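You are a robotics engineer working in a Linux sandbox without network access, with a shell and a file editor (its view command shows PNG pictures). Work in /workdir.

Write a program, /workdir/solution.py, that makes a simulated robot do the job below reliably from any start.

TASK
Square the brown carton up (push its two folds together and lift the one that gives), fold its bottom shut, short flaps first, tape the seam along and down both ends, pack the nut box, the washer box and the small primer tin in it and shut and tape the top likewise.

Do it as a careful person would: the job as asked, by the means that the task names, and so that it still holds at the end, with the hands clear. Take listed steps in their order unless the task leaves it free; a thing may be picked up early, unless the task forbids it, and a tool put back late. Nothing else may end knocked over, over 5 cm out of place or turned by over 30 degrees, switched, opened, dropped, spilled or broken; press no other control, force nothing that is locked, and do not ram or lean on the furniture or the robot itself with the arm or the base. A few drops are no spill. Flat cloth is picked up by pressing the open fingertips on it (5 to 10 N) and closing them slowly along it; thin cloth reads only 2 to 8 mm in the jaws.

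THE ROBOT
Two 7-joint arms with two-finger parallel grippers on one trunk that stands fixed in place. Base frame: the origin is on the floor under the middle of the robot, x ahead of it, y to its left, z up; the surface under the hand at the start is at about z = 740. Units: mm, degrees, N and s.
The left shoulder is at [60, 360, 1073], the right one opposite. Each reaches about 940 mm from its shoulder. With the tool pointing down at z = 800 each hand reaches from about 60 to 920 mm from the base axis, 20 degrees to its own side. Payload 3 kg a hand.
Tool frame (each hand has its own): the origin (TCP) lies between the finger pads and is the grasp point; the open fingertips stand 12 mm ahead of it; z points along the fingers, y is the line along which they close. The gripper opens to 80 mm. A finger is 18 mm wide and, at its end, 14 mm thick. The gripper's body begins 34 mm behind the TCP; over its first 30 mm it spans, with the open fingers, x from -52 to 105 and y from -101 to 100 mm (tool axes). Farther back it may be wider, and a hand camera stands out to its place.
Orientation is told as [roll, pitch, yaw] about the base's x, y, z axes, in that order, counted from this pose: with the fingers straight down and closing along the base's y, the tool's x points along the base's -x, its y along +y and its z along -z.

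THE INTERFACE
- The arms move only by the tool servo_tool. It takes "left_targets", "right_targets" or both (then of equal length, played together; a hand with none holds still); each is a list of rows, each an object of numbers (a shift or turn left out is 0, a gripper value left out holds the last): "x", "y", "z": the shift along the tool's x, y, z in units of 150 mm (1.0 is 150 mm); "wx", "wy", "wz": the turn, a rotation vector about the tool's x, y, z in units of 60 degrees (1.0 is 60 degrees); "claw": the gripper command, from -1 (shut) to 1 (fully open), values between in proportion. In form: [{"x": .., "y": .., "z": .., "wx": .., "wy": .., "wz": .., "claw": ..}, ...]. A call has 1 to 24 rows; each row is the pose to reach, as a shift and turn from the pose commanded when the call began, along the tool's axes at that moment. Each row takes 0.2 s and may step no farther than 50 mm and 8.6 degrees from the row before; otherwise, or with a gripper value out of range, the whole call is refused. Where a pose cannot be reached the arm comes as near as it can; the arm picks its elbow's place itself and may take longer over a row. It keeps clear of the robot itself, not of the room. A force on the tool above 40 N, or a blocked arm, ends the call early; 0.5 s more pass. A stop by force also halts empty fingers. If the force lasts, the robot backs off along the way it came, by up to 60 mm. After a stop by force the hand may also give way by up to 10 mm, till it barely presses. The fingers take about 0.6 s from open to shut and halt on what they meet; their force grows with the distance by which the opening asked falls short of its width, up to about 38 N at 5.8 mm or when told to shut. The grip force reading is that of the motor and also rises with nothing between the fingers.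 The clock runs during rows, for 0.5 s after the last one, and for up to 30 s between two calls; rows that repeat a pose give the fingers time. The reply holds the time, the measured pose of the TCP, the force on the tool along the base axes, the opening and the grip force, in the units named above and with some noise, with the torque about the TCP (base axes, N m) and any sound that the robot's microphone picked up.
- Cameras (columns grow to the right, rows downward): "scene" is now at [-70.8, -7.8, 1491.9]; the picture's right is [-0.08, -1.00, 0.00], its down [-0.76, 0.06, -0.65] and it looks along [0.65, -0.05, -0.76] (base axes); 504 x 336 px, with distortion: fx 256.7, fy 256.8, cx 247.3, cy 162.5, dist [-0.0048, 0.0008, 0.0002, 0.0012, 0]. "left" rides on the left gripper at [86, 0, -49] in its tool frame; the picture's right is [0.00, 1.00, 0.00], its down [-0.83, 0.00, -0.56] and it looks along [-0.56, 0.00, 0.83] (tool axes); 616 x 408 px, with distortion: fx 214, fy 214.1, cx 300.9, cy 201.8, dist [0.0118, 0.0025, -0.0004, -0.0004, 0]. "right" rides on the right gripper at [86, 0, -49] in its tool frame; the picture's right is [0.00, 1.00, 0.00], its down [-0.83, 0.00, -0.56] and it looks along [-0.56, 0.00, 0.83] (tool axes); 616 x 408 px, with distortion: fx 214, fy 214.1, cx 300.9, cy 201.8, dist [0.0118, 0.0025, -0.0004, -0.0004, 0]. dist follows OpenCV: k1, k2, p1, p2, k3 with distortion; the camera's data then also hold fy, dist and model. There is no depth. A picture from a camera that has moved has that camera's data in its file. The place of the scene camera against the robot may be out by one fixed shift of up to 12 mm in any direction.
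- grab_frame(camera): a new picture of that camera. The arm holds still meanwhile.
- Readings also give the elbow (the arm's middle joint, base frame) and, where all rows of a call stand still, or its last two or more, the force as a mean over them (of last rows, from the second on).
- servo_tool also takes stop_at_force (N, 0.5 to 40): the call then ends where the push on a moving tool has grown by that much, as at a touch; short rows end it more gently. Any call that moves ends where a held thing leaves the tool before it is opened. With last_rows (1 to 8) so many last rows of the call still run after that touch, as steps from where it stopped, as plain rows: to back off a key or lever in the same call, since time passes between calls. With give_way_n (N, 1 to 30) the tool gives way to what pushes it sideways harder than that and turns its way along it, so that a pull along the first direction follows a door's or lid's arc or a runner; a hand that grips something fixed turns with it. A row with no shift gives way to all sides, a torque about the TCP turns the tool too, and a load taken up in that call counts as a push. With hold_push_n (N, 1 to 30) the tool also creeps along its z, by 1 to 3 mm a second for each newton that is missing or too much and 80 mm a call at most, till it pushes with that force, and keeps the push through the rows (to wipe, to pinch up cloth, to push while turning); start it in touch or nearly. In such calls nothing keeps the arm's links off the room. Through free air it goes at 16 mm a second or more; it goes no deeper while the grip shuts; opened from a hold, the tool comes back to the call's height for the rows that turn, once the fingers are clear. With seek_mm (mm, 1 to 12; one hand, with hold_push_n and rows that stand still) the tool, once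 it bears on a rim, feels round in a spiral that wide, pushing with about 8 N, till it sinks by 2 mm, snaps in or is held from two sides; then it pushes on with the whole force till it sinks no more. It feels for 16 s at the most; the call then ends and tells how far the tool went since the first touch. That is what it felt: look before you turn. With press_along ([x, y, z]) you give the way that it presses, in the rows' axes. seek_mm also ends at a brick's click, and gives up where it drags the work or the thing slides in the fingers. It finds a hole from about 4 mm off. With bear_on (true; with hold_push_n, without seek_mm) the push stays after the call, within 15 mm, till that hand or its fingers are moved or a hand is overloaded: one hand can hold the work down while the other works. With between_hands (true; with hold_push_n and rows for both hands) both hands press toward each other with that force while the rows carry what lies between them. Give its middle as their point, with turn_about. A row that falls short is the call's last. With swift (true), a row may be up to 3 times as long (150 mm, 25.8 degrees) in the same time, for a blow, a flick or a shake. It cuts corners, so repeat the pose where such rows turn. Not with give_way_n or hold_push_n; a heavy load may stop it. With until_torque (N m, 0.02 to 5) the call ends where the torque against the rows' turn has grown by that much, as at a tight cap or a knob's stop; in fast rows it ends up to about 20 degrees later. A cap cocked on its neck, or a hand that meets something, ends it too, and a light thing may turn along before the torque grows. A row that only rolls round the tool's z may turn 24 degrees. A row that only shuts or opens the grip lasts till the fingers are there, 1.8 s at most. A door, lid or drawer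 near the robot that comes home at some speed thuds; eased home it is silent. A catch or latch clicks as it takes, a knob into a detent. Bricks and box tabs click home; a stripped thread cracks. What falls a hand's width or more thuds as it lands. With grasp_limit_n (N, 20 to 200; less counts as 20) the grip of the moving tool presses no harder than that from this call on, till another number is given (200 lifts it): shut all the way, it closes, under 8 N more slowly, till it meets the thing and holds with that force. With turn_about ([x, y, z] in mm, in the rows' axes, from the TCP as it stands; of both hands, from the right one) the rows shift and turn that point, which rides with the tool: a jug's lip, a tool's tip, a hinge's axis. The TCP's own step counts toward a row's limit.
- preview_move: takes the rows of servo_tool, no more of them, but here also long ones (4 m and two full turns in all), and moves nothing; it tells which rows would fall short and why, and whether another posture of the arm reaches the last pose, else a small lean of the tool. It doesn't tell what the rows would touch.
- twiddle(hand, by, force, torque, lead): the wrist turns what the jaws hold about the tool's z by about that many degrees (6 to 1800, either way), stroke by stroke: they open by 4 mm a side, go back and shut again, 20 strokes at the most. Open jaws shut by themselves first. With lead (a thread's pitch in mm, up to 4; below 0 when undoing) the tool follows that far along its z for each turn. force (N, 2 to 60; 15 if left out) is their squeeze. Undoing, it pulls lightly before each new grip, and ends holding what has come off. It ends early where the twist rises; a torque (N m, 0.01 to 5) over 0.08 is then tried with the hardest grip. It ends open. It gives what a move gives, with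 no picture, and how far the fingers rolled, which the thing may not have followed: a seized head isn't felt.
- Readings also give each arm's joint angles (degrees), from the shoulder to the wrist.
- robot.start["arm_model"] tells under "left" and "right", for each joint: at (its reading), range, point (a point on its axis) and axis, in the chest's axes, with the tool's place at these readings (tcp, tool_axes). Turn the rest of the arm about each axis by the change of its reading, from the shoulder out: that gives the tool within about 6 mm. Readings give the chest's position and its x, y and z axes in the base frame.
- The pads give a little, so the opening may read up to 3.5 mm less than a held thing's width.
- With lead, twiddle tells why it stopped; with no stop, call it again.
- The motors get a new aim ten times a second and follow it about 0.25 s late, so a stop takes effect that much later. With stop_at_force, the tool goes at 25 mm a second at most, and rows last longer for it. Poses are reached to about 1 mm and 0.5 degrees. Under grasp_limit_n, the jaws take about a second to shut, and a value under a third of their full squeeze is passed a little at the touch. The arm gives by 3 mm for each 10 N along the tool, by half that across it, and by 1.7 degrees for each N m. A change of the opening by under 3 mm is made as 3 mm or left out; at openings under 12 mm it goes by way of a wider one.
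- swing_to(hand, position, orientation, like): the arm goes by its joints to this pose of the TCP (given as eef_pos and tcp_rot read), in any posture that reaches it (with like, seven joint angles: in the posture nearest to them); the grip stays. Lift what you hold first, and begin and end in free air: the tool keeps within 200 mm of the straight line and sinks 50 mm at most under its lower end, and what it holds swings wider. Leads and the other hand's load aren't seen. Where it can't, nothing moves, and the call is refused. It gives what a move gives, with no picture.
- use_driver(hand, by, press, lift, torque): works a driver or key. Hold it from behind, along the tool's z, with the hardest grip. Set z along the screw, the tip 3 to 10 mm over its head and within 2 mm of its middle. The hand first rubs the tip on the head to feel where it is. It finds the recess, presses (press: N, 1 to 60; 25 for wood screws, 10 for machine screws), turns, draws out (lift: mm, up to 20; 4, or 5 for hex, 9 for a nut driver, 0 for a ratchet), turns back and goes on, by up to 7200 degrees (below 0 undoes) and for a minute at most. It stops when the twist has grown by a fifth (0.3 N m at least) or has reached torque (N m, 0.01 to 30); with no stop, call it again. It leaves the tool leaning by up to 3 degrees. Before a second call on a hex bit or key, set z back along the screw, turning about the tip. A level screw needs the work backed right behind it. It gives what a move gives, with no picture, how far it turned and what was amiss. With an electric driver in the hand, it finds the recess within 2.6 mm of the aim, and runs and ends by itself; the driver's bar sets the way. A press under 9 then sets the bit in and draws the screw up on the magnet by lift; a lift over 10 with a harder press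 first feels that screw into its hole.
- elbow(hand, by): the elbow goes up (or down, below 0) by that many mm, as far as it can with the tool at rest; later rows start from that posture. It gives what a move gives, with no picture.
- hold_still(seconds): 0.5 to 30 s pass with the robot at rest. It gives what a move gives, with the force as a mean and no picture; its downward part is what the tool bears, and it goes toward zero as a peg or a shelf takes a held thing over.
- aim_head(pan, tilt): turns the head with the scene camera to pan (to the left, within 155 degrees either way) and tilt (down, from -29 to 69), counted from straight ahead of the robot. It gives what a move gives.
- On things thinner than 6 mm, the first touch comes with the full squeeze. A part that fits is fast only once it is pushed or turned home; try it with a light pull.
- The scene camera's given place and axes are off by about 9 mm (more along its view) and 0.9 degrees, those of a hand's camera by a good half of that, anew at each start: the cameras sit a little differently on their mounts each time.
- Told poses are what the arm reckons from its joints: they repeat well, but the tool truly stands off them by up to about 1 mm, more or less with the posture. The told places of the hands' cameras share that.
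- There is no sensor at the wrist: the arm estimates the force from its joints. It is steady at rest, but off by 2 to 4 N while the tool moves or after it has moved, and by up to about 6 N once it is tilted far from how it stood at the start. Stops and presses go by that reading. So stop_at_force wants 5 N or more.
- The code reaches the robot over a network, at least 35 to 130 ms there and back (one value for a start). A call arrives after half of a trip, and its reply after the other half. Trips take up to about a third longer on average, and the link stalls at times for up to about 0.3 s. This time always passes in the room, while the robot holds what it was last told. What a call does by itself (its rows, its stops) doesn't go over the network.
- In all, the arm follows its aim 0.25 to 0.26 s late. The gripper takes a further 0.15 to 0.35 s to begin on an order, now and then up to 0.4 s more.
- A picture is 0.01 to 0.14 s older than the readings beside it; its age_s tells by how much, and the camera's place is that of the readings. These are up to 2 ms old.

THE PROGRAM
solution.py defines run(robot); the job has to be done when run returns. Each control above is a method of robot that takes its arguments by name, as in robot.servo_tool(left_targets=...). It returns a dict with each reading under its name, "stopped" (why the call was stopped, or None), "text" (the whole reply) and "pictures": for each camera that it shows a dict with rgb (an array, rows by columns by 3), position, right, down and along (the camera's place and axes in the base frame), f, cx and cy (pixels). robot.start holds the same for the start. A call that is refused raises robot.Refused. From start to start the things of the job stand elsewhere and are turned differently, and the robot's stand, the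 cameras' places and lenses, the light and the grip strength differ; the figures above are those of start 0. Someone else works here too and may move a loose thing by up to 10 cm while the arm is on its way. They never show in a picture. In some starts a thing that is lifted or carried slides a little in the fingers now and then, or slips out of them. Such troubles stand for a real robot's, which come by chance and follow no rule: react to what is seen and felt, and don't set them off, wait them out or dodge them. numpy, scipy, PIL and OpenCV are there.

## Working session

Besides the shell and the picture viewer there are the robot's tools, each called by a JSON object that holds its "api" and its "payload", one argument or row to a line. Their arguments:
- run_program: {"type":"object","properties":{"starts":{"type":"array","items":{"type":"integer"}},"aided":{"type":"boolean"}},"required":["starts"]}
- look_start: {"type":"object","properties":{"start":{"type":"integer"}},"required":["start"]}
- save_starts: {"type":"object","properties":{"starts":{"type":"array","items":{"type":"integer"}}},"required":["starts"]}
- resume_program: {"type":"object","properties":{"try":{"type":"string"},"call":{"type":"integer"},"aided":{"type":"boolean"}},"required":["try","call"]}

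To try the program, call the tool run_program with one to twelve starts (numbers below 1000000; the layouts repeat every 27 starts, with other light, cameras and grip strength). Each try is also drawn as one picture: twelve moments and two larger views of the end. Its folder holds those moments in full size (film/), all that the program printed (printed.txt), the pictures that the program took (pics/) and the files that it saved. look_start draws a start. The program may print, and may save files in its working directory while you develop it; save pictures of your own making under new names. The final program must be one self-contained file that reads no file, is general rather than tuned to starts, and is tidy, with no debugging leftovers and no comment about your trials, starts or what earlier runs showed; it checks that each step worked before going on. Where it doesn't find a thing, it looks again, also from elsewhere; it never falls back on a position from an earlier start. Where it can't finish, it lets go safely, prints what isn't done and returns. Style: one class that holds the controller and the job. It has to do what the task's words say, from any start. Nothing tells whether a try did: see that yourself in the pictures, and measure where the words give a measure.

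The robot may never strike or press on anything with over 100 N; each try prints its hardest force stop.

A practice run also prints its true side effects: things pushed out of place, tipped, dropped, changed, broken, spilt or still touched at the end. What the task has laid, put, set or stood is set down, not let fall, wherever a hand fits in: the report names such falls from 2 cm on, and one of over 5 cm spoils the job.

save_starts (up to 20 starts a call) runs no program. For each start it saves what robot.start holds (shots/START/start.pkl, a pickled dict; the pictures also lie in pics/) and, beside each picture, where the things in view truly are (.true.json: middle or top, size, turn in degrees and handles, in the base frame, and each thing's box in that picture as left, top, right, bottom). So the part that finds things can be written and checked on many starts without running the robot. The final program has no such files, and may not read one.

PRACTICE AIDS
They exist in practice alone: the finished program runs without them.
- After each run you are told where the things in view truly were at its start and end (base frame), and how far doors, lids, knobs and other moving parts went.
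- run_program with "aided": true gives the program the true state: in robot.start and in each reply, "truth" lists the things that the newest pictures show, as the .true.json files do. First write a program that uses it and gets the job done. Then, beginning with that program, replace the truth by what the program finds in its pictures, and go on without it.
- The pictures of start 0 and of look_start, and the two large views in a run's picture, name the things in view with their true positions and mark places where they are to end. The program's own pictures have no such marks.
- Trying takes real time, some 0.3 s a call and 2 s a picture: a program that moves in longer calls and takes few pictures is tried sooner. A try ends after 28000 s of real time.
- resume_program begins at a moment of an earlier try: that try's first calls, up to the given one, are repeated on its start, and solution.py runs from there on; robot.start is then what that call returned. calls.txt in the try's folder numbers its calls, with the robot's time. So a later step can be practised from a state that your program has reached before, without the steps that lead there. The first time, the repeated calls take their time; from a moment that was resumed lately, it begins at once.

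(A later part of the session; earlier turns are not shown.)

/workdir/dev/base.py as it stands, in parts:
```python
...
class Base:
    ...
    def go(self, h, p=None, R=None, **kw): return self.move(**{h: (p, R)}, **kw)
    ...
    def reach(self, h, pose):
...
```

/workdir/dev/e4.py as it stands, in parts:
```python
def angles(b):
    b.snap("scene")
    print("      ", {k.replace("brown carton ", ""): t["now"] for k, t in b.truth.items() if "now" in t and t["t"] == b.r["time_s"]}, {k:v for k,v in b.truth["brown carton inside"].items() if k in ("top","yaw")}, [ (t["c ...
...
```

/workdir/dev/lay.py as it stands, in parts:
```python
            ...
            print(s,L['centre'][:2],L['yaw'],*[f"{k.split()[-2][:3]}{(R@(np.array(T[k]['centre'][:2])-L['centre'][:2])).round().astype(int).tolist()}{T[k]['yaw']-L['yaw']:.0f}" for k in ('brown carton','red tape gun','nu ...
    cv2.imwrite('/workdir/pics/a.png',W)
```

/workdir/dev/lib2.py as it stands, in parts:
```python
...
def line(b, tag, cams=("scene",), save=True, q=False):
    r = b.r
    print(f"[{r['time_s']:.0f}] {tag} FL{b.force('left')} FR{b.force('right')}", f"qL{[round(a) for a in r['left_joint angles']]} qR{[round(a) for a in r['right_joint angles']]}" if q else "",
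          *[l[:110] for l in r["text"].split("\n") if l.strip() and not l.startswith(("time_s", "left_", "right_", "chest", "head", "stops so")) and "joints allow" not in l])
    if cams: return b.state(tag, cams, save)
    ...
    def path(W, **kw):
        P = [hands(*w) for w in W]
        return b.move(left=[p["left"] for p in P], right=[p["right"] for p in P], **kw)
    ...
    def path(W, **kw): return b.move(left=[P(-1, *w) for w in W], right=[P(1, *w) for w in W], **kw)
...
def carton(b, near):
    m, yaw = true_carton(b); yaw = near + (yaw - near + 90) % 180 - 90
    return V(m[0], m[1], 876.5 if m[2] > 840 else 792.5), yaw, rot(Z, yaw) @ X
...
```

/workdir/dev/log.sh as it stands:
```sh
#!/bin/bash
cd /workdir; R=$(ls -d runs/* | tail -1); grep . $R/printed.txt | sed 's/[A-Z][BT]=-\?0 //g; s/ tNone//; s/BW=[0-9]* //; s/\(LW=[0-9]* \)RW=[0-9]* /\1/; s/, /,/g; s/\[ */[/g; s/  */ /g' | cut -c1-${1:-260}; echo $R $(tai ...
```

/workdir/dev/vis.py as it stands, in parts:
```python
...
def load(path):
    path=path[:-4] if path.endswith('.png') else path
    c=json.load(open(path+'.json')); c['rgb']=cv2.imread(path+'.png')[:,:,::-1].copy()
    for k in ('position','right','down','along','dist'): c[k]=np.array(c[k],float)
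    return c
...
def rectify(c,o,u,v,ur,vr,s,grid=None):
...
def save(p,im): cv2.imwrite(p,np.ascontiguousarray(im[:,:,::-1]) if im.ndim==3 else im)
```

{"api": "resume_program", "payload": {
  "try": "051_start7",
  "call": 216,
  "aided": true
}}

```text
start 7: the program ran to its end; ended at 410 s after 78 calls; force stops 0; side effects: none; picture: runs/052_start7/film.png
truly, at the start (base frame, mm): brown carton middle [624.0, -200.0, 742.0], turned -83.0 degrees; nut box middle [702.0, 14.0, 759.0], turned -88.0 degrees; brown carton inside top [580.0, -206.0, 828.0], turned -83.0 degrees; washer box middle [828.0, 53.0, 756.0], turned -174.0 degrees; small primer tin middle [629.0, 113.0, 760.0], turned 17.0 degrees; brown carton left bottom flap middle [531.0, -176.0, 749.0], turned to 0.0 degrees (shut 90.0, open 0.0); brown carton front bottom flap middle [531.0, -212.0, 742.0], turned to 0.0 degrees (shut 90.0, open 0.0); brown carton back bottom flap middle [551.0, -380.0, 752.0], turned to 0.0 degrees (shut 90.0, open 0.0); brown carton left wall middle [620.0, -166.0, 749.0], turned to 2.0 degrees (shut 90.0, open 0.0); brown carton back wall middle [644.0, -369.0, 752.0], turned to 178.0 degrees (shut 90.0, open 0.0); brown carton left top flap middle [709.0, -155.0, 749.0], turned to 0.0 degrees (shut 90.0, open 0.0); brown carton front top flap middle [717.0, -189.0, 742.0], turned to 0.0 degrees (shut 90.0, open 0.0); brown carton back top flap middle [738.0, -358.0, 752.0], turned to 0.0 degrees (shut 90.0, open 0.0)
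truly, at the end (base frame, mm): brown carton middle [634.0, -312.0, 792.0], turned -176.0 degrees; nut box middle [630.0, -266.0, 762.0], turned -85.0 degrees; washer box middle [623.0, -181.0, 760.0], turned -86.0 degrees; small primer tin middle [628.0, -254.0, 801.0], turned 102.0 degrees; brown carton front top flap middle [632.0, -281.0, 872.0], turned to 47.2 degrees (shut 90.0, open 0.0); brown carton right top flap middle [549.0, -232.0, 841.0], turned to 87.0 degrees (shut 90.0, open 0.0); brown carton left top flap middle [706.0, -220.0, 841.0], turned to 87.2 degrees (shut 90.0, open 0.0); brown carton back top flap middle [622.0, -164.0, 878.0], turned to 35.0 degrees (shut 90.0, open 0.0); brown carton right wall middle [506.0, -235.0, 792.0], turned to 89.8 degrees (shut 90.0, open 0.0); brown carton left wall middle [749.0, -216.0, 792.0], turned to 89.8 degrees (shut 90.0, open 0.0); brown carton back wall middle [621.0, -139.0, 792.0], turned to 90.2 degrees (shut 90.0, open 0.0); brown carton right bottom flap middle [549.0, -232.0, 745.0], turned to 89.7 degrees (shut 90.0, open 0.0); brown carton left bottom flap middle [706.0, -220.0, 745.0], turned to 89.7 degrees (shut 90.0, open 0.0); brown carton back bottom flap middle [624.0, -182.0, 742.0], turned to 90.0 degrees (shut 90.0, open 0.0); red tape gun middle [698.0, -668.0, 769.0], turned 6.0 degrees; carton leaflet middle [1020.0, -226.0, 873.0], turned -79.0 degrees
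truly, parts that move: brown carton left bottom flap turns from 90 (shut) to 0 (open) degrees: 0 at the start, 0 to 89.9 on the way, 89.7 at the end; brown carton front bottom flap turns from 90 (shut) to 0 (open) degrees: 0 at the start, 0 to 90.2 on the way, 90 at the end; brown carton back bottom flap turns from 90 (shut) to 0 (open) degrees: 0 at the start, 0 to 90.2 on the way, 90 at the end; brown carton left wall turns from 90 (shut) to 0 (open) degrees: 2 at the start, 2 to 89.8 on the way, 89.8 at the end; brown carton back wall turns from 90 (shut) to 0 (open) degrees: 178 at the start, 90.2 to 178 on the way, 90.2 at the end; brown carton left top flap turns from 90 (shut) to 0 (open) degrees: 0 at the start, 0 to 121.8 on the way, 87.2 at the end; brown carton front top flap turns from 90 (shut) to 0 (open) degrees: 0 at the start, -0.1 to 90.3 on the way, 47.2 at the end; brown carton back top flap turns from 90 (shut) to 0 (open) degrees: 0 at the start, 0 to 69.5 on the way, 35 at the end
```

```bash
cd /workdir && dev/log.sh | sed 's/[BFLR]B=90 //g; s/ inside.*//; s/TRUE [a-z_0-9]*://' | paste - - | cut -c1-250
```

```text
  BT=1 LW=90 | carton:[485,-215,792] y100.0 t90	[311] k_hov_sma FL[0.4 -0.5 1.9] FR[0.4 1. -1.6] 
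  BT=1 LW=90 | carton:[485,-215,792] y100.0 t90	[315] k_grip_sma FL[-0.4 -0.4 2.2] FR[0.3 -0.5 0.5] 
  BT=1 LW=90 | carton:[485,-215,792] y100.0 t90	53.2 22.6
[318] k_over_sma FL[-0.3 -0.7 -0.1] FR[0.2 -0.8 -0.2] qL[28,46,32,70,-24,70,-110] qR[5,-20,-30,140,-12,58,-18]	  BT=1 LW=90 | carton:[485,-215,792] y100.0 t90
weight [0. -0.8 -2.3]	[321] k_in_sma FL[0.9 -1.2 0.3] FR[1.8 0.6 -0.5] 
  BT=1 LW=90 | carton:[485,-215,792] y100.0 t90	[322] k_down_sma FL[0. 1.8 6.2] FR[2. 0.6 -0.6] qL[30,57,28,75,-28,55,-107] qR[5,-20,-30,140,-12,58,-18]
  BT=1 LW=90 | carton:[485,-215,792] y100.0 t90	[326] k_out_sma FL[-1.3 -0.7 -0.7] FR[2.2 0.7 -0.7] 
  BT=1 LW=90 | carton:[485,-215,792] y100.0 t90	{'nut box': ([530.0,-206.0,763.0],-170.0,0),'washer box': ([615.0,-191.0,760.0],-170.0,0),'small primer tin': ([542.0,-203.0,802.0],18.0,0)}
[338] s_pre FL[1.3 1.4 2.3] FR[-0.1 0.1 1.2] qL[33,28,6,102,-4,50,51] qR[17,14,-15,124,5,42,-11]	  BT=1 RT=4 LW=90 | carton:[485,-215,792] y100.0 t90
[341] s50 FL[-1.8 -2.2 5.9] FR[-1.9 -2.5 4.9] qL[20,34,22,109,20,19,29] qR[9,20,-7,121,40,51,-38]	  BT=1 LT=48 RT=47 LW=90 | carton:[485,-215,792] y100.0 t90
[343] s90 FL[0.4 -2.9 3.7] FR[-1.8 2. 6.6] qL[11,44,35,106,27,9,16] qR[5,25,-4,119,50,55,-46]	  BT=1 LT=86 RT=84 LW=90 | carton:[485,-215,792] y100.0 t90
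[346] s128 FL[2.9 -5.7 1.1] FR[-2.6 5.3 1.6] qL[18,43,27,106,24,12,21] qR[7,27,-5,119,47,50,-44]	  BT=1 LT=122 RT=121 LW=90 | carton:[485,-215,792] y100.0 t90
[348] s_free FL[-0.6 -1.8 2.1] FR[-0.5 0.4 1.9] 	  BT=1 LT=63 RT=62 LW=90 | carton:[485,-215,792] y100.0 t90
[369] yawed FL[-1.1 -1. 1.9] FR[-0.2 0. -1.3] qL[2,-2,28,125,1,57,-61] qR[1,9,4,120,-1,51,3]	  BT=1 LT=62 RT=62 LW=90 | carton:[629,-318,792] y-178.0 t90
posture left [63.8 19.5 -0.4 117.7 -91.8 57.5 -47.1] [33.8,22.6,32.9,118.0,-98.9,67.3,-48.1]	[376] g_pre FL[-2.1 0.5 -0.1] FR[-0.8 -1.9 -0.6] qL[32,35,29,111,-108,66,-45] qR[1,9,4,120,-1,51,3]
  BT=1 LT=62 RT=62 LW=90 | carton:[629,-318,792] y-178.0 t90	[379] g FL[-1.7 0.7 0.3] FR[-0.7 -1.7 -0.5] 
  LT=62 RT=62 LW=90 | carton:[629,-318,792] y-178.0 t90	[385] h_pre FL[-2.5 0.9 0.7] FR[-1.6 -0.2 0. ] 
  LT=62 RT=62 LW=90 | carton:[629,-318,792] y-178.0 t90	[387] h FL[-2.2 1.5 0.5] FR[-0.5 -3.1 5.7] qL[32,34,29,111,-109,66,-44] qR[6,25,3,120,41,39,63]
  LT=92 RT=92 LW=90 | carton:[629,-318,792] y-178.0 t90	[390] l20 FL[-4.3 4. 3.6] FR[-0.1 -3.2 5.2] qL[38,40,28,102,-102,75,-67] qR[6,25,3,120,40,39,63]
  BT=19 LT=92 RT=92 LW=90 | carton:[629,-318,792] y-178.0 t90	[392] l45 FL[-0.5 2.3 4.9] FR[-1. -3.9 6.1] qL[46,50,24,89,-98,86,-93] qR[6,25,3,120,40,39,63]
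  BT=44 LT=92 RT=92 LW=90 | carton:[629,-318,792] y-178.0 t90	[395] r_pre FL[-0.7 0.5 3.5] FR[-1.6 0.6 3. ] qL[46,50,24,89,-98,86,-93] qR[-8,25,-3,111,52,69,46]
  BT=44 LT=87 RT=87 LW=90 | carton:[629,-318,792] y-178.0 t90	[398] r30 FL[-1.9 5. 1.9] FR[-3.1 -7.5 5.4] qL[46,50,24,89,-98,86,-93] qR[-6,26,-1,112,55,64,46]
  BT=45 FT=23 LT=87 RT=87 LW=90 | carton:[631,-314,792] y-177.0 t90	[401] r95 FL[-1.6 5.9 2.8] FR[-2.4 -0.3 10.4] qL[46,50,24,88,-98,86,-94] qR[-3,30,2,113,59,59,44]
  BT=45 FT=90 LT=90 RT=90 LW=90 | carton:[634,-310,792] y-176.0 t90	[403] l70 FL[-2.4 3.7 4.4] FR[-2.8 0.6 10.9] qL[53,62,21,75,-100,96,-117] qR[-3,30,2,113,59,59,44]
  BT=70 FT=90 LT=90 RT=90 LW=90 | carton:[634,-312,792] y-175.0 t90	[410] l_free FL[-0.8 -0.8 0.9] FR[-2.6 -0.3 1.6] 
  BT=35 FT=47 LT=87 RT=87 LW=90 | carton:[634,-312,792] y-176.0 t90	runs/052_start7 294 409.9 s grab_frame 07:27:43
```

```bash
cd /workdir && cat > /tmp/t.py <<'E'
import sys; sys.path.insert(0,'dev')
from lay import *; from vis import *
ims=[]
for s in range(27):
    c=load(f'shots/{s}/pics/000_scene')
    im=rectify(c,[0,0,740],[0,-1,0],[1,0,0],(-350,850),(250,1100),0.27)
    for x in range(300,1100,100):
        y=int((1100-x)*0.27); cv2.line(im,(140,y),(146,y),(0,255,255)); cv2.line(im,(170,y),(176,y),(0,255,255)); cv2.putText(im,str(x//100),(0,y+4),0,0.35,(0,255,255))
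    cv2.putText(im,str(s),(290,220),0,0.6,(255,255,0),2); ims.append(im)
ims+=[ims[0]*0]*3
save('pics/a.png',np.vstack([np.hstack(ims[i:i+6]) for i in range(0,30,6)]))
E
python3 /tmp/t.py
```

```text
(no output)
```

View /workdir/pics/a.png

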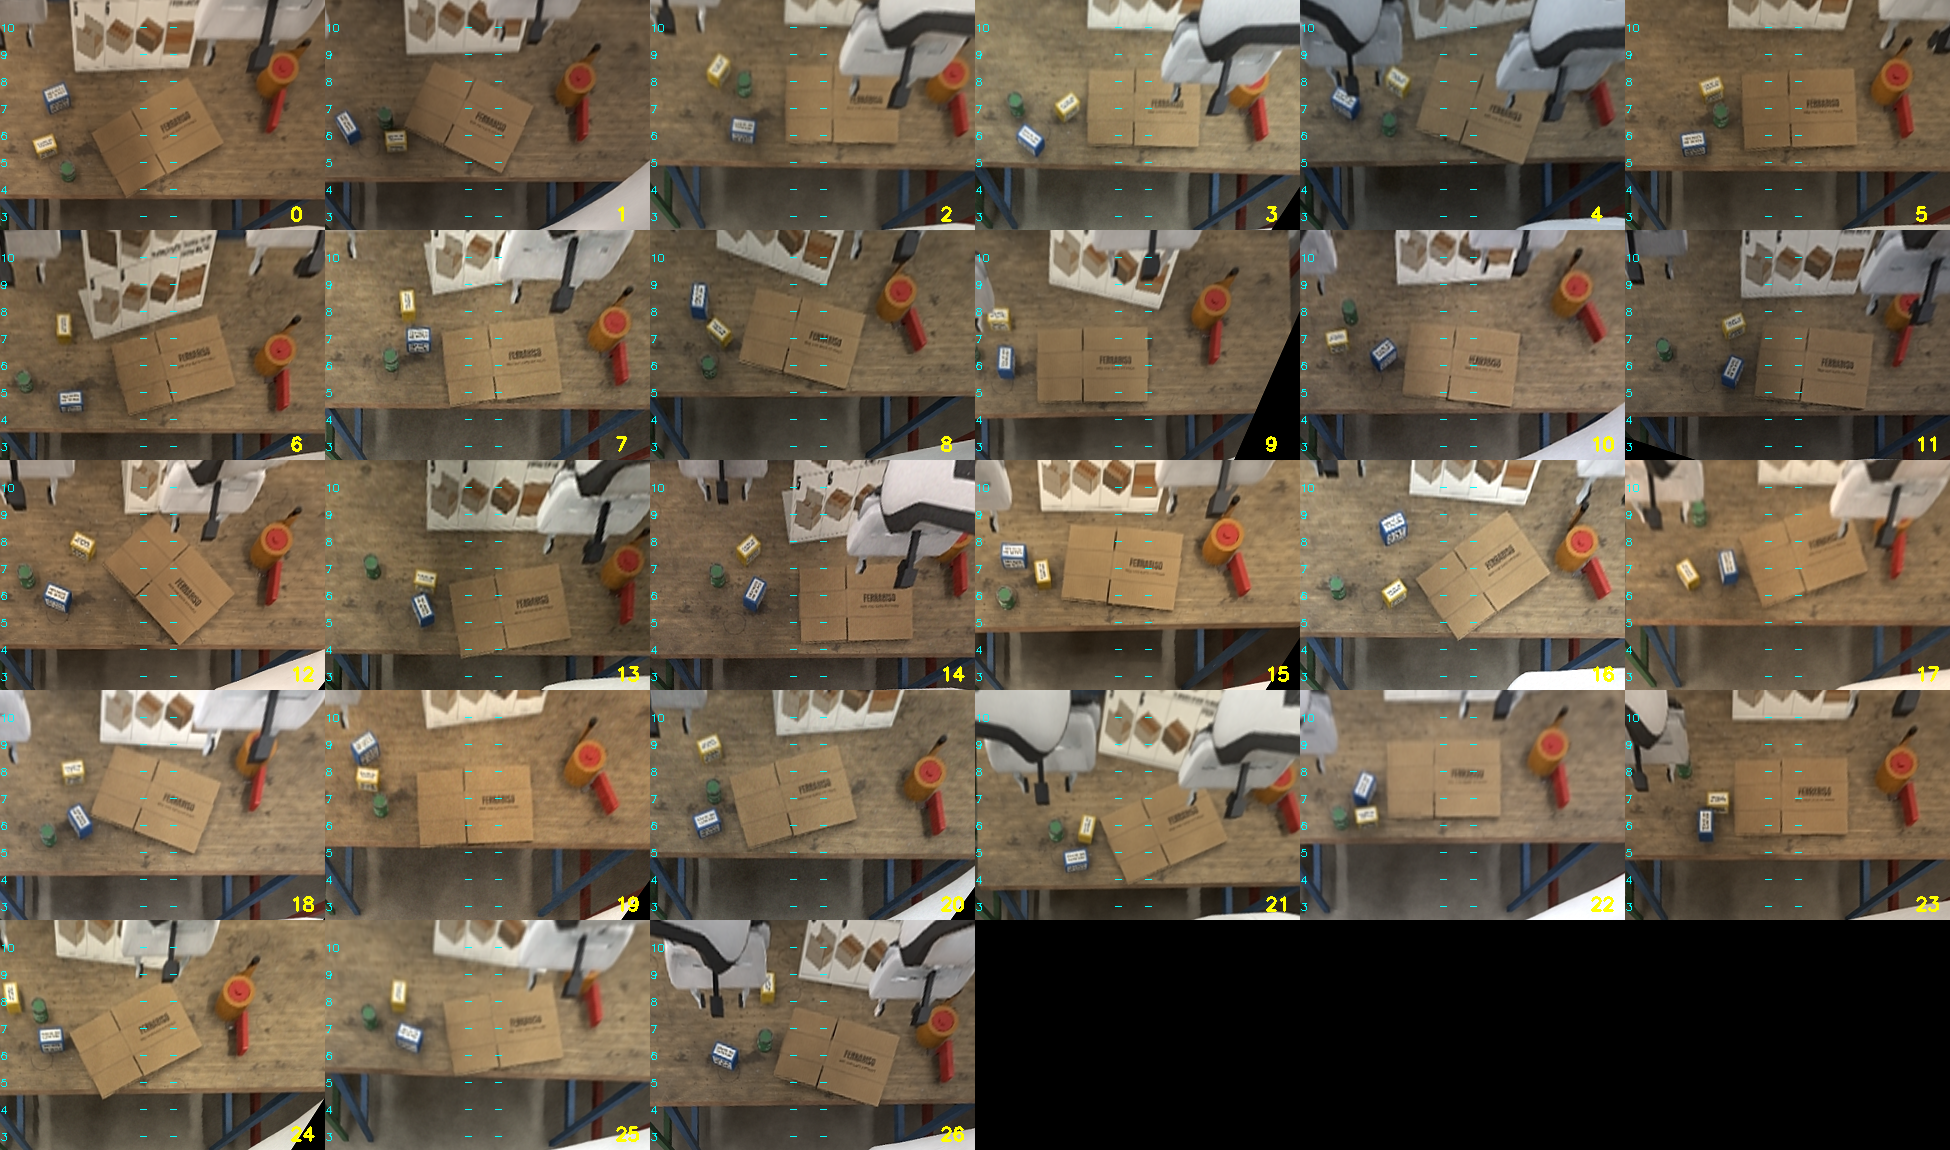

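```bash
mkdir -p /workdir/src && cd /workdir && cat > src/a_head.py <<'E'
"""Erect a flat carton, tape its bottom, pack three things in it, shut and tape its top.

Lengths are in mm and angles in degrees. A pose is (position, axes) in the base frame.
The carton's axes are u (along its long walls), d (across them, level) and Z (up).
"""
from itertools import product

import cv2
import numpy as np
from scipy.optimize import least_squares
from scipy.spatial.transform import Rotation

X, Y, Z = np.eye(3)
SIDES = {"left": 1, "right": -1}
DOWN = np.diag([-1.0, 1.0, -1.0])
TABLE = 740.0

# The robot: fingertip, wrist, usable span from shoulder to wrist, and the hand as boxes.
TIP, WRIST_BACK, WRIST_ASIDE, SPAN = 12.4, 207.0, 88.0, (265.0, 706.0)
HAND_BOXES = [((-22, -102, -118), (22, 102, -35)), ((-52, -22, -80), (-20, 22, -44)),
              ((20, -22, -72), (105, 22, -45)), ((-50, -50, -260), (50, 50, -118))]

# The carton: inner half sizes, board, flap, and the hinges' distance from the walls' middle.
HALF_LONG, HALF_WIDE, BOARD, FLAP = 120.0, 85.0, 3.3, 86.5
LONG_HINGE, SHORT_HINGE = 50.5, 47.0
END, LID = HALF_LONG + BOARD, LONG_HINGE + BOARD / 2
MIDDLE = {"lying": HALF_WIDE + BOARD, "bottom up": 136.5, "upright": LID}
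RACK, SHORT_FLAPS, FRONT, BACK = 3, [5, 7], 4, 6

# The loose things: sizes, and places on the gun counted from the middle of its underside.
NUTS, WASHERS, TIN, GUN = "nut box", "washer box", "small primer tin", "tape gun"
GOODS = (NUTS, WASHERS, TIN)
SIZES = {NUTS: (85, 52, 38), WASHERS: (75, 48, 32), TIN: (54, 54, 40), GUN: (307, 125, 58)}
GUN_BOXES = [((-153, -29, 0), (-16, -7, 50)), ((-16, -50, 0), (91, 63, 58)),
             ((91, -63, 0), (154, 0, 58))]
GUN_GRIP, ROLLER = np.array([-38.0, -18.0, 29.0]), np.array([141.5, -50.5, 29.0])
ROLLER_RADIUS, TAB = 12.0, 60.0

# The part of the room that is mapped from above: its corner, cell size and cell counts.
MAP_CORNER, CELL, MAP_SHAPE = np.array([200.0, -950.0]), 2.0, (475, 725)


def unit(v):
    return v / np.linalg.norm(v, axis=-1, keepdims=True)


def cos(angle):
    return np.cos(np.radians(angle))


def sin(angle):
    return np.sin(np.radians(angle))


def rot(axis, angle):
    return Rotation.from_rotvec(axis * angle, degrees=True).as_matrix()


def frame(z, x):
    """Tool axes with the fingers along z and the camera on the side of x."""
    x = unit(x - z * (x @ z))
    return np.column_stack([x, np.cross(z, x), z])


def placed(pose, points):
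    return pose[0] + np.asarray(points, float) @ pose[1].T


def box_points(boxes, pitch=15.0):
    """Points that fill boxes given by their two far corners."""
    grids = [np.meshgrid(*[np.linspace(a, b, 2 + int(abs(b - a) / pitch)) for a, b in zip(*box)])
             for box in boxes]
    return np.vstack([np.stack(grid, -1).reshape(-1, len(grid)) for grid in grids])


def cells(points):
    """Rows and columns of the map under these points."""
    index = np.rint((points[..., :2] - MAP_CORNER) / CELL).astype(int)
    return tuple(np.moveaxis(np.clip(index, 0, np.array(MAP_SHAPE) - 1), -1, 0))


class CartonPacker:
    """Moves the arms, finds things in the pictures and does the job step by step."""

    def __init__(self, robot):
        self.robot = robot
        self.readings = robot.start
        self.arms = robot.start["arm_model"]
        self.chest = np.array(robot.start["chest position"], float)
        self.aim = {hand: self.pose(hand) for hand in SIDES}
        self.heard = ""
        self.mounts = {hand: np.zeros(6) for hand in SIDES}
        self.random = np.random.default_rng(0)
        self.backdrop = np.full(MAP_SHAPE, TABLE, np.float32)
        self.table_edge = None
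        self.things = {}    # name: pose of each thing that lies loose on the table
        self.sizes = dict(SIZES)
        self.held = {}      # hand: (name, pose in the tool's axes)
        self.stance = "lying"
        self.carton = None  # x, y, yaw, corner angle, then front, right, back and left flap
        self.gun_home = None

E
cat > src/b_motion.py <<'E'
    # ------------------------------------------------------------------ arms

    def pose(self, hand):
        turn = Rotation.from_euler("xyz", self.readings[hand + "_tcp_rot"], degrees=True)
        return np.array(self.readings[hand + "_eef_pos"], float), turn.as_matrix() @ DOWN

    def force(self, hand):
        return np.array(self.readings[hand + "_contact_force"], float)

    def row(self, hand, pose, opening):
        origin, axes = self.aim[hand]
        turn = Rotation.from_matrix(axes.T @ pose[1]).as_rotvec(degrees=True)
        values = [*((pose[0] - origin) @ axes / 150), *(turn / 60)]
        if opening is not None:
            values.append(opening / 40 - 1)
        return dict(zip(("x", "y", "z", "wx", "wy", "wz", "claw"), map(float, values)))

    def move(self, ways, step=40.0, opening=None, **options):
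        """Lead the hands together through their lists of poses, by at most `step` a row."""
        fine = {hand: [self.aim[hand]] for hand in ways}
        for goals in zip(*ways.values()):
            legs = [(way, way[-1], goal[0] - way[-1][0],
                     Rotation.from_matrix(way[-1][1].T @ goal[1]).as_rotvec(degrees=True))
                    for way, goal in zip(fine.values(), goals)]
            count = 1 + int(max(max(np.linalg.norm(shift) / step, np.linalg.norm(turn) / 8.4)
                                for _, _, shift, turn in legs))
            for way, (origin, axes), shift, turn in legs:
                way += [(origin + k * shift, axes @ rot(turn, k))
                        for k in np.arange(1, count + 1) / count]
        self.heard = ""
        for first in range(1, max(map(len, fine.values())), 24):
            part = {hand: way[first:first + 24] for hand, way in fine.items()}
            rows = {hand + "_targets": [self.row(hand, pose, opening) for pose in way]
                    for hand, way in part.items()}
            self.readings = self.robot.servo_tool(**rows, **options)
            self.review({hand: way[-1] for hand, way in part.items()}, "stop_at_force" in options)
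            if self.readings["stopped"]:
                break

    def review(self, goals, touch_expected):
        """Note sounds, lost loads and the hands' new aims; raise if the call went wrong."""
        text, stopped = self.readings["text"], self.readings["stopped"]
        self.heard += "".join(line for line in text.splitlines() if line.startswith("heard"))
        lost = [self.held.pop(hand)[0] for hand in list(self.held)
                if self.readings[hand + "_opening"] < 12
                or (hand in goals and "left the tool" in (stopped or ""))]
        missed = False
        for hand, goal in goals.items():
            place, axes = self.pose(hand)
            miss = np.linalg.norm(place - goal[0]) + 100 * np.abs(axes - goal[1]).max()
            short = f"{hand} hand out of reach" in text
            self.aim[hand] = (place, axes) if stopped or (short and miss > 3) else goal
            missed |= short and miss > 15
        if lost:
            raise RuntimeError(f"the {lost[0]} slipped out of the fingers")
        if missed or (stopped and not touch_expected):
            raise RuntimeError(stopped or "a pose was out of reach")

    def shift(self, hand, by, **options):
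        self.move({hand: [(self.aim[hand][0] + by, self.aim[hand][1])]}, **options)

    def grip(self, hand, opening, squeeze=200):
        self.move({hand: [self.aim[hand]] * 2}, opening=opening, grasp_limit_n=squeeze)
        return self.readings[hand + "_opening"]

    def forward(self, hand, joints):
        """The tool's pose and the joints' points and axes at these joint angles."""
        arm, turn, shift, points, axes = self.arms[hand], np.eye(3), self.chest, [], []
        for axis, point, angle in zip(arm["axis"], arm["point"], np.radians(joints - arm["at"])):
            points.append(turn @ point + shift)
            axes.append(turn @ axis)
            turn = turn @ cv2.Rodrigues(np.array(axis) * angle)[0]
            shift = points[-1] - turn @ point
        tool = turn @ np.transpose(arm["tool_axes"])
        return turn @ arm["tcp"] + shift, tool, np.array(points), np.array(axes)

    def posture(self, hand, pose):
        """Joint angles for a pose, with the elbow up and the joints far from their ends."""
        arm, found = self.arms[hand], []
        low, high = np.transpose(arm["range"])
        wrist, sense = pose[0] - WRIST_BACK * pose[1][:, 2] - arm["point"][0], arm["axis"][0][2]
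        for forearm in (0, 110, -110):
            bearing = sense * np.degrees(np.arctan2(wrist[1], wrist[0]))
            joints = np.array([bearing, 20, 0, 110, forearm, 70, -45])
            tool = self.forward(hand, joints)[1]
            x = Rotation.align_vectors(tool[:, 2], pose[1][:, 2])[0].apply(pose[1][:, 0]) @ tool
            joints[6] += sense * np.degrees(np.arctan2(x[1], x[0]))
            for count in range(60):
                place, tool, points, axes = self.forward(hand, joints)
                miss = np.r_[(pose[0] - place) / 300, cv2.Rodrigues(pose[1] @ tool.T)[0].ravel()]
                slope = np.vstack([np.cross(axes, place - points).T / 300, axes.T])
                inverse = slope.T @ np.linalg.inv(slope @ slope.T + 1e-3 * np.eye(6))
                used = (2 * joints - low - high) / (high - low)
                ease = -0.25 * (used ** 5 + 0.25 * np.eye(7)[2] * used) * (count < 50)
                change = inverse @ (miss - slope @ ease) + ease
                change /= max(1.0, 4 * np.abs(change).max())
                joints = np.clip(joints + np.degrees(change), low, high)
            found.append((100 * np.linalg.norm(miss) + np.sum(used ** 6) + 0.75 * used[2] ** 2,
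                          joints))
        return min(found, key=lambda pair: pair[0])[1]

    def span(self, hand, place, fingers):
        """Distance from shoulder to wrist with the TCP at `place` and the fingers that way."""
        arm = place - WRIST_BACK * fingers - self.chest - self.arms[hand]["point"][0]
        across = np.linalg.norm(np.cross(arm, fingers), axis=-1)
        return np.hypot(arm @ fingers, across - WRIST_ASIDE)

    def bulk(self, name):
        """Boxes that enclose a thing, in its own axes."""
        length, width, height = self.sizes[name]
        whole = (-length / 2, -width / 2, 0), (length / 2, width / 2, height)
        return GUN_BOXES if name == GUN else [whole]

    @staticmethod
    def hand_points(opening):
        half = opening / 2
        finger = [((-9, half, -10), (9, half + 14, TIP)), ((-10, half, -35), (10, half + 32, -14))]
        return np.vstack([box_points(HAND_BOXES + finger), box_points(finger) * (1, -1, 1)])

    def relief(self, margin, without=None):
        """A map of the heights of all that stands on the table, grown sideways by `margin`."""
        solids = [placed(pose, box_points([box], 999)) for name, pose in self.things.items()
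                  if name != without for box in self.bulk(name)]
        if self.carton is not None and without != "carton":
            solids.append(self.carton_shape(self.carton)[1].reshape(-1, 3))
        heights = self.backdrop
        for corners in solids:
            outline = cv2.convexHull(np.int32(np.column_stack(cells(corners)[::-1])))
            block = cv2.fillConvexPoly(np.zeros_like(heights), outline, corners[:, 2].max())
            heights = np.maximum(heights, block)
        size = 1 + 2 * round(margin / CELL)
        return cv2.dilate(heights, cv2.getStructuringElement(cv2.MORPH_ELLIPSE, (size, size)))

    def travel(self, goals, opening=None):
        """Take hands to poses over whatever is in the way, turning them as the joints allow."""
        heights, plans, count = self.relief(40), {}, 2
        for hand, goal in goals.items():
            now = np.array(self.readings[hand + "_joint angles"], float)
            plans[hand] = now, self.posture(hand, goal) - now
            tools = Rotation.from_matrix([self.forward(hand, now + k * plans[hand][1])[1]
                                          for k in np.linspace(0, 1, 9)])
            turn = 8 * np.degrees((tools[:-1].inv() * tools[1:]).magnitude()).max()
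            distance = np.linalg.norm(goal[0] - self.aim[hand][0])
            count = max(count, 2 + int(max(turn / 8, distance / 40)))
        ways = {}
        for hand, (now, change) in plans.items():
            body, share = self.hand_points(80), np.linspace(0, 1, count)
            if hand in self.held:
                name, in_hand = self.held[hand]
                body = np.vstack([body, placed(in_hand, box_points(self.bulk(name)))])
            (start, first), (end, last) = self.aim[hand], goals[hand]
            tools = [first, *[self.forward(hand, now + k * change)[1] for k in share[1:-1]], last]
            ways[hand] = [self.cleared(hand, start + k * (end - start), tool, body, heights)
                          for k, tool in zip(share, tools)] + [goals[hand]]
        self.move(ways, 49, opening)
        for hand in goals:
            if np.linalg.norm(self.pose(hand)[0] - self.aim[hand][0]) > 1.5:
                self.aim[hand] = self.pose(hand)[0], self.aim[hand][1]

    def cleared(self, hand, place, tool, body, heights):
        """The pose raised till the hand clears the relief, and drawn in till it is in reach."""
        tool = frame(unit(tool[:, 2]), tool[:, 0])
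        inward = unit((self.chest + self.arms[hand]["point"][0] - place) * (1, 1, 0))
        for _ in range(2):
            points = placed((place, tool), body)
            place = place + Z * max(0.0, np.max(heights[cells(points)] + 22 - points[:, 2]))
            for _ in range(4):
                place = place + inward * max(0.0, self.span(hand, place, tool[:, 2]) - SPAN[1])
        return place, tool

    def best_spot(self, yaws, rests, needs, poses, without="carton", keep_free=()):
        """The x, y, yaw on the table with the most room and reach to spare for some work.

        In the axes of the spot: `rests` are points that have to be over the table, `needs`
        rectangles that have to be free, and `poses` (hand, pose) pairs to be reached.
        """
        free = self.relief(0, without) < TABLE + 1
        for points in keep_free:
            free[cells(points)] = False
        room = CELL * (cv2.distanceTransform(np.uint8(free), cv2.DIST_L2, 5)
                       - cv2.distanceTransform(np.uint8(~free), cv2.DIST_L2, 5))
        spots = box_points([((400, -450), (780, 350))], 8) @ np.eye(2, 3)
        needs, found = box_points(needs, 25) @ np.eye(2, 3), []
        for yaw in yaws:
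            turn = rot(Z, yaw)
            spare = [room[cells(spots[:, None] + needs @ turn.T)].min(1),
                     spots[:, 0] + np.min(np.array(rests) @ turn[0, :2]) - self.table_edge]
            for hand, (place, tool) in poses:
                span = self.span(hand, spots + turn @ place, turn @ tool[:, 2])
                spare += [1.5 * (SPAN[1] - span) + 10, span - SPAN[0]]
            risk = np.exp(-np.array(spare) / 12).sum(0)
            found.append((risk.min(), *spots[risk.argmin(), :2], yaw))
        return np.array(min(found)[1:])

E
cat > src/d_job.py <<'E'
    # ------------------------------------------------------------------ squaring up

    def axes(self, spot=None):
        """The middle of the carton's walls and its axes u and d, now or at another spot."""
        x, y, yaw = (self.carton if spot is None else spot)[:3]
        return np.array([x, y, TABLE + MIDDLE[self.stance]]), rot(Z, yaw) @ X, rot(Z, yaw) @ Y

    def follow(self, poses, settings, **options):
        """Move both hands through poses(side, *setting), for one setting after the other."""
        self.move({hand: [poses(side, *setting) for setting in settings]
                   for hand, side in SIDES.items()}, **options)

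    def approach(self, poses, setting, opening):
        self.travel({hand: poses(side, *setting) for hand, side in SIDES.items()}, opening)

    @staticmethod
    def tip_on(point, normal, tool):
        """The pose in which the foremost edge of the fingertips touches a surface."""
        edge = np.clip(-(normal @ tool) / 0.12, -1, 1)
        return point - tool @ (9 * edge[0], 14 * edge[1], TIP), tool

    @staticmethod
    def tips_on_wall(point, inward, camera_side, lean):
        """The pose in which both fingertips bear on a wall with their rubber."""
        place = point - inward * (11 * cos(lean) + 9 * abs(sin(lean))) + camera_side * 11 * sin(lean)
        return place, frame(inward, camera_side) @ rot(Y, -lean)

    def fold_pose(self, side, angle, squeeze=None, lift=0.0, spot=None):
        """A hand at its fold of the lying carton, when that is opened to `angle`."""
        middle, u, d = self.axes(spot)
        floor = middle - HALF_WIDE * Z + np.interp(angle, [20, 60], [0, 50]) * u
        wall = cos(angle) * u + sin(angle) * Z
        if squeeze is None:
            squeeze = np.interp(angle, [7, 15, 35], [11, 5, 0])
        if side < 0:
            tool = rot(d, np.interp(angle, [10, 50, 75, 115], [11, 5, 1.5, -2])) @ frame(-Z, -d)
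            radius = 2 * HALF_WIDE - np.interp(angle, [15, 35, 80, 92, 110, 130], [0, 3, 3, 4, 4, 1])
            point = (floor + (HALF_LONG - squeeze) * u + radius * wall
                     + (lift - np.interp(angle, [2, 20], [1.2, 0])) * Z)
            return point - tool @ (0, -40, TIP), tool
        tool = rot(d, -8) @ frame(-Z, -u)
        if angle > 60:
            point = floor - HALF_LONG * u + 70 * wall + BOARD * np.cross(wall, d)
            return point - tool @ (-52, 0, -44), tool
        point = (floor + (squeeze - HALF_LONG - 2.5 * sin(angle)) * u
                 + (lift + np.interp(angle, [10, 20], [-1.5, 0.5])) * Z)
        return point - tool @ (-9, 0, TIP), tool

    def slide_flat(self):
        """Drag the flat carton under the fingertips to where there is room to open it."""
        origin = np.zeros(3)
        goal = self.best_spot(
            (-92, -88, -84), [(-120, -115), (290, -115)],
            [((-135, -140), (290, 145)), ((290, -110), (350, 55))],
            [("left", self.fold_pose(1, 60, spot=origin)),
             ("left", self.standing_pose(1, origin, 90, 0)),
             ("right", self.standing_pose(-1, (70, 0, 0), 90, 30))])
        start = self.carton[:3].copy()
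        if np.all(np.abs(goal - start) < (15, 12, 4)):
            return

        def pressing(side, share, height):
            middle, u, d = self.axes(start + share * (goal - start))
            point = middle + (85 - 150 * side) * u - (35 + 55 * side) * d
            point[2] = TABLE + 2 * BOARD + TIP + height
            return point, frame(-Z, -side * u)

        self.approach(pressing, (0, 70), 60)
        self.confirm_carton()
        self.follow(pressing, [(0, 15)], step=20)
        self.follow(pressing, [(0, -2.5)], step=5)
        self.follow(pressing, [(share, -2.5) for share in np.linspace(0, 1, 10)], step=12)
        self.carton[:3] = goal
        self.follow(pressing, [(1, 50)], step=20)
        self.inspect()
        self.expect(np.all(np.abs(goal - self.carton[:3]) < (20, 16, 5)), "the carton did not follow")

    def square_up(self):
        """Push the folds together, lift the right one and crease the tube past square."""
        start, spot = np.clip(self.carton[RACK], 2, 60), self.carton[:3].copy()
        start = 2 if start < 7 else start
        u = self.axes()[1]
        spot[:2] -= np.interp(start, [20, 60], [0, 50]) * u[:2]

        def at_fold(side, angle, squeeze=None, lift=0.0):
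            return self.fold_pose(side, angle, squeeze, lift, spot)

        self.approach(at_fold, (start, -8, 75), 80)
        self.confirm_carton()
        self.grip("left", 50)
        self.follow(at_fold, [(start, -8, 20)], step=20)
        self.follow(at_fold, [(start, -8), (start,)], step=5)
        self.follow(at_fold, [(angle,) for angle in np.arange(start, 93, 3)], step=12)
        self.carton[:2], self.carton[RACK] = spot[:2] + 65 * u[:2], 77
        place, tool = self.aim["left"]
        self.move({"left": [(place - back * u + up * Z, tool)
                            for back, up in ((10, 0), (20, 50), (220, 150))]})
        self.move({"right": [at_fold(-1, angle) for angle in np.linspace(92, 128, 15)]})
        way = []
        for angle in np.linspace(128, 85, 15):
            place, tool = at_fold(-1, angle)
            ease = np.interp(angle, [85, 110, 130], [15, 7, 0])
            way.append((place + ease * (cos(angle) * u + sin(angle) * Z), tool))
        self.move({"right": way + [(way[-1][0] + 60 * Z, way[-1][1])]})
        self.inspect()
        self.expect(58 < self.carton[RACK] < 110, "the carton did not stay open")

    def standing_pose(self, side, spot, pitch, gap, lift=0.0):
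        """A hand at an end wall of the tube, tipped by `pitch` from lying toward standing."""
        turn = rot(Z, spot[2]) @ rot(X, -pitch)
        height = TABLE + MIDDLE["lying"] * cos(pitch) + (MIDDLE["bottom up"] + 1) * sin(pitch)
        place, tool = self.tips_on_wall(np.array([-side * (END + gap), 0, 18]), side * X,
                                        cos(40) * Z - sin(40) * Y, 15)
        return np.array([spot[0], spot[1], height + lift]) + turn @ place, turn @ tool

    def stand_bottom_up(self):
        """Clamp the tube between both hands and stand it on its top flaps."""
        spot = self.carton[:3].copy()
        overhang = 2 * HALF_WIDE * cos(self.carton[RACK])

        def beside(side, lift):
            return self.standing_pose(side, spot, 0, 20 + max(0, -side * overhang), lift)

        def clamping(side, pitch, gap, lift):
            return self.standing_pose(side, spot, pitch, gap, lift)

        self.approach(beside, (110,), 60)
        self.follow(beside, [(0,)], step=25)
        self.follow(clamping, [(0, -5.5, 0)], step=8)
        self.follow(clamping, [(pitch, -5.5, 12) for pitch in np.linspace(0, 90, 16)], step=25)
        self.stance, self.carton[RACK] = "bottom up", 88
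        self.follow(clamping, [(90, -5.5, 0), (90, 15, 0)], step=5)
        self.follow(clamping, [(90, 30, 10)])
        self.inspect()

    # ------------------------------------------------------------------ flaps

    def turn_carton(self, goal):
        """Lead the carton to another spot by its upright front flap."""
        start = self.carton[:3].copy()

        def at_flap(share, lift=0.0):
            middle, u, d = self.axes(start + share * (goal - start))
            return middle - (HALF_WIDE + 2) * d + (LONG_HINGE + 72 + lift) * Z, frame(-Z, u)

        if np.all(np.abs(goal - start) < (8, 8, 3)):
            return
        aside = np.array([min(start[0], goal[0]), max(start[1], goal[1]) + 250, TABLE + 380])
        self.travel({"left": (aside, self.aim["left"][1]), "right": at_flap(0, 55)}, 60)
        self.move({"right": [at_flap(0)]}, step=15)
        self.expect(0.8 < self.grip("right", 0) < 8, "the front flap is not in the fingers")
        self.move({"right": [at_flap(share) for share in np.linspace(0, 1, 16)]}, step=20)
        self.carton[:3] = goal
        self.grip("right", 50)
        self.shift("right", 55 * Z)
        self.inspect()
        self.expect(np.all(np.abs(goal - self.carton[:3]) < (15, 15, 6)), "the carton did not turn")

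    def fold_short_flaps(self):
        """Push both short flaps in, well past level, so that they stay low when let go."""
        middle, u, d = self.axes()

        def pushing(side, angle, back=0.0, lift=0.0):
            out = -side * u
            lean = np.interp(angle, [0, 20, 50, 70, 95, 125], [0, 10, 28, 38, 38, 32])
            radius = np.interp(angle, [40, 60, 90, 125], [72, 58, 50, 42])
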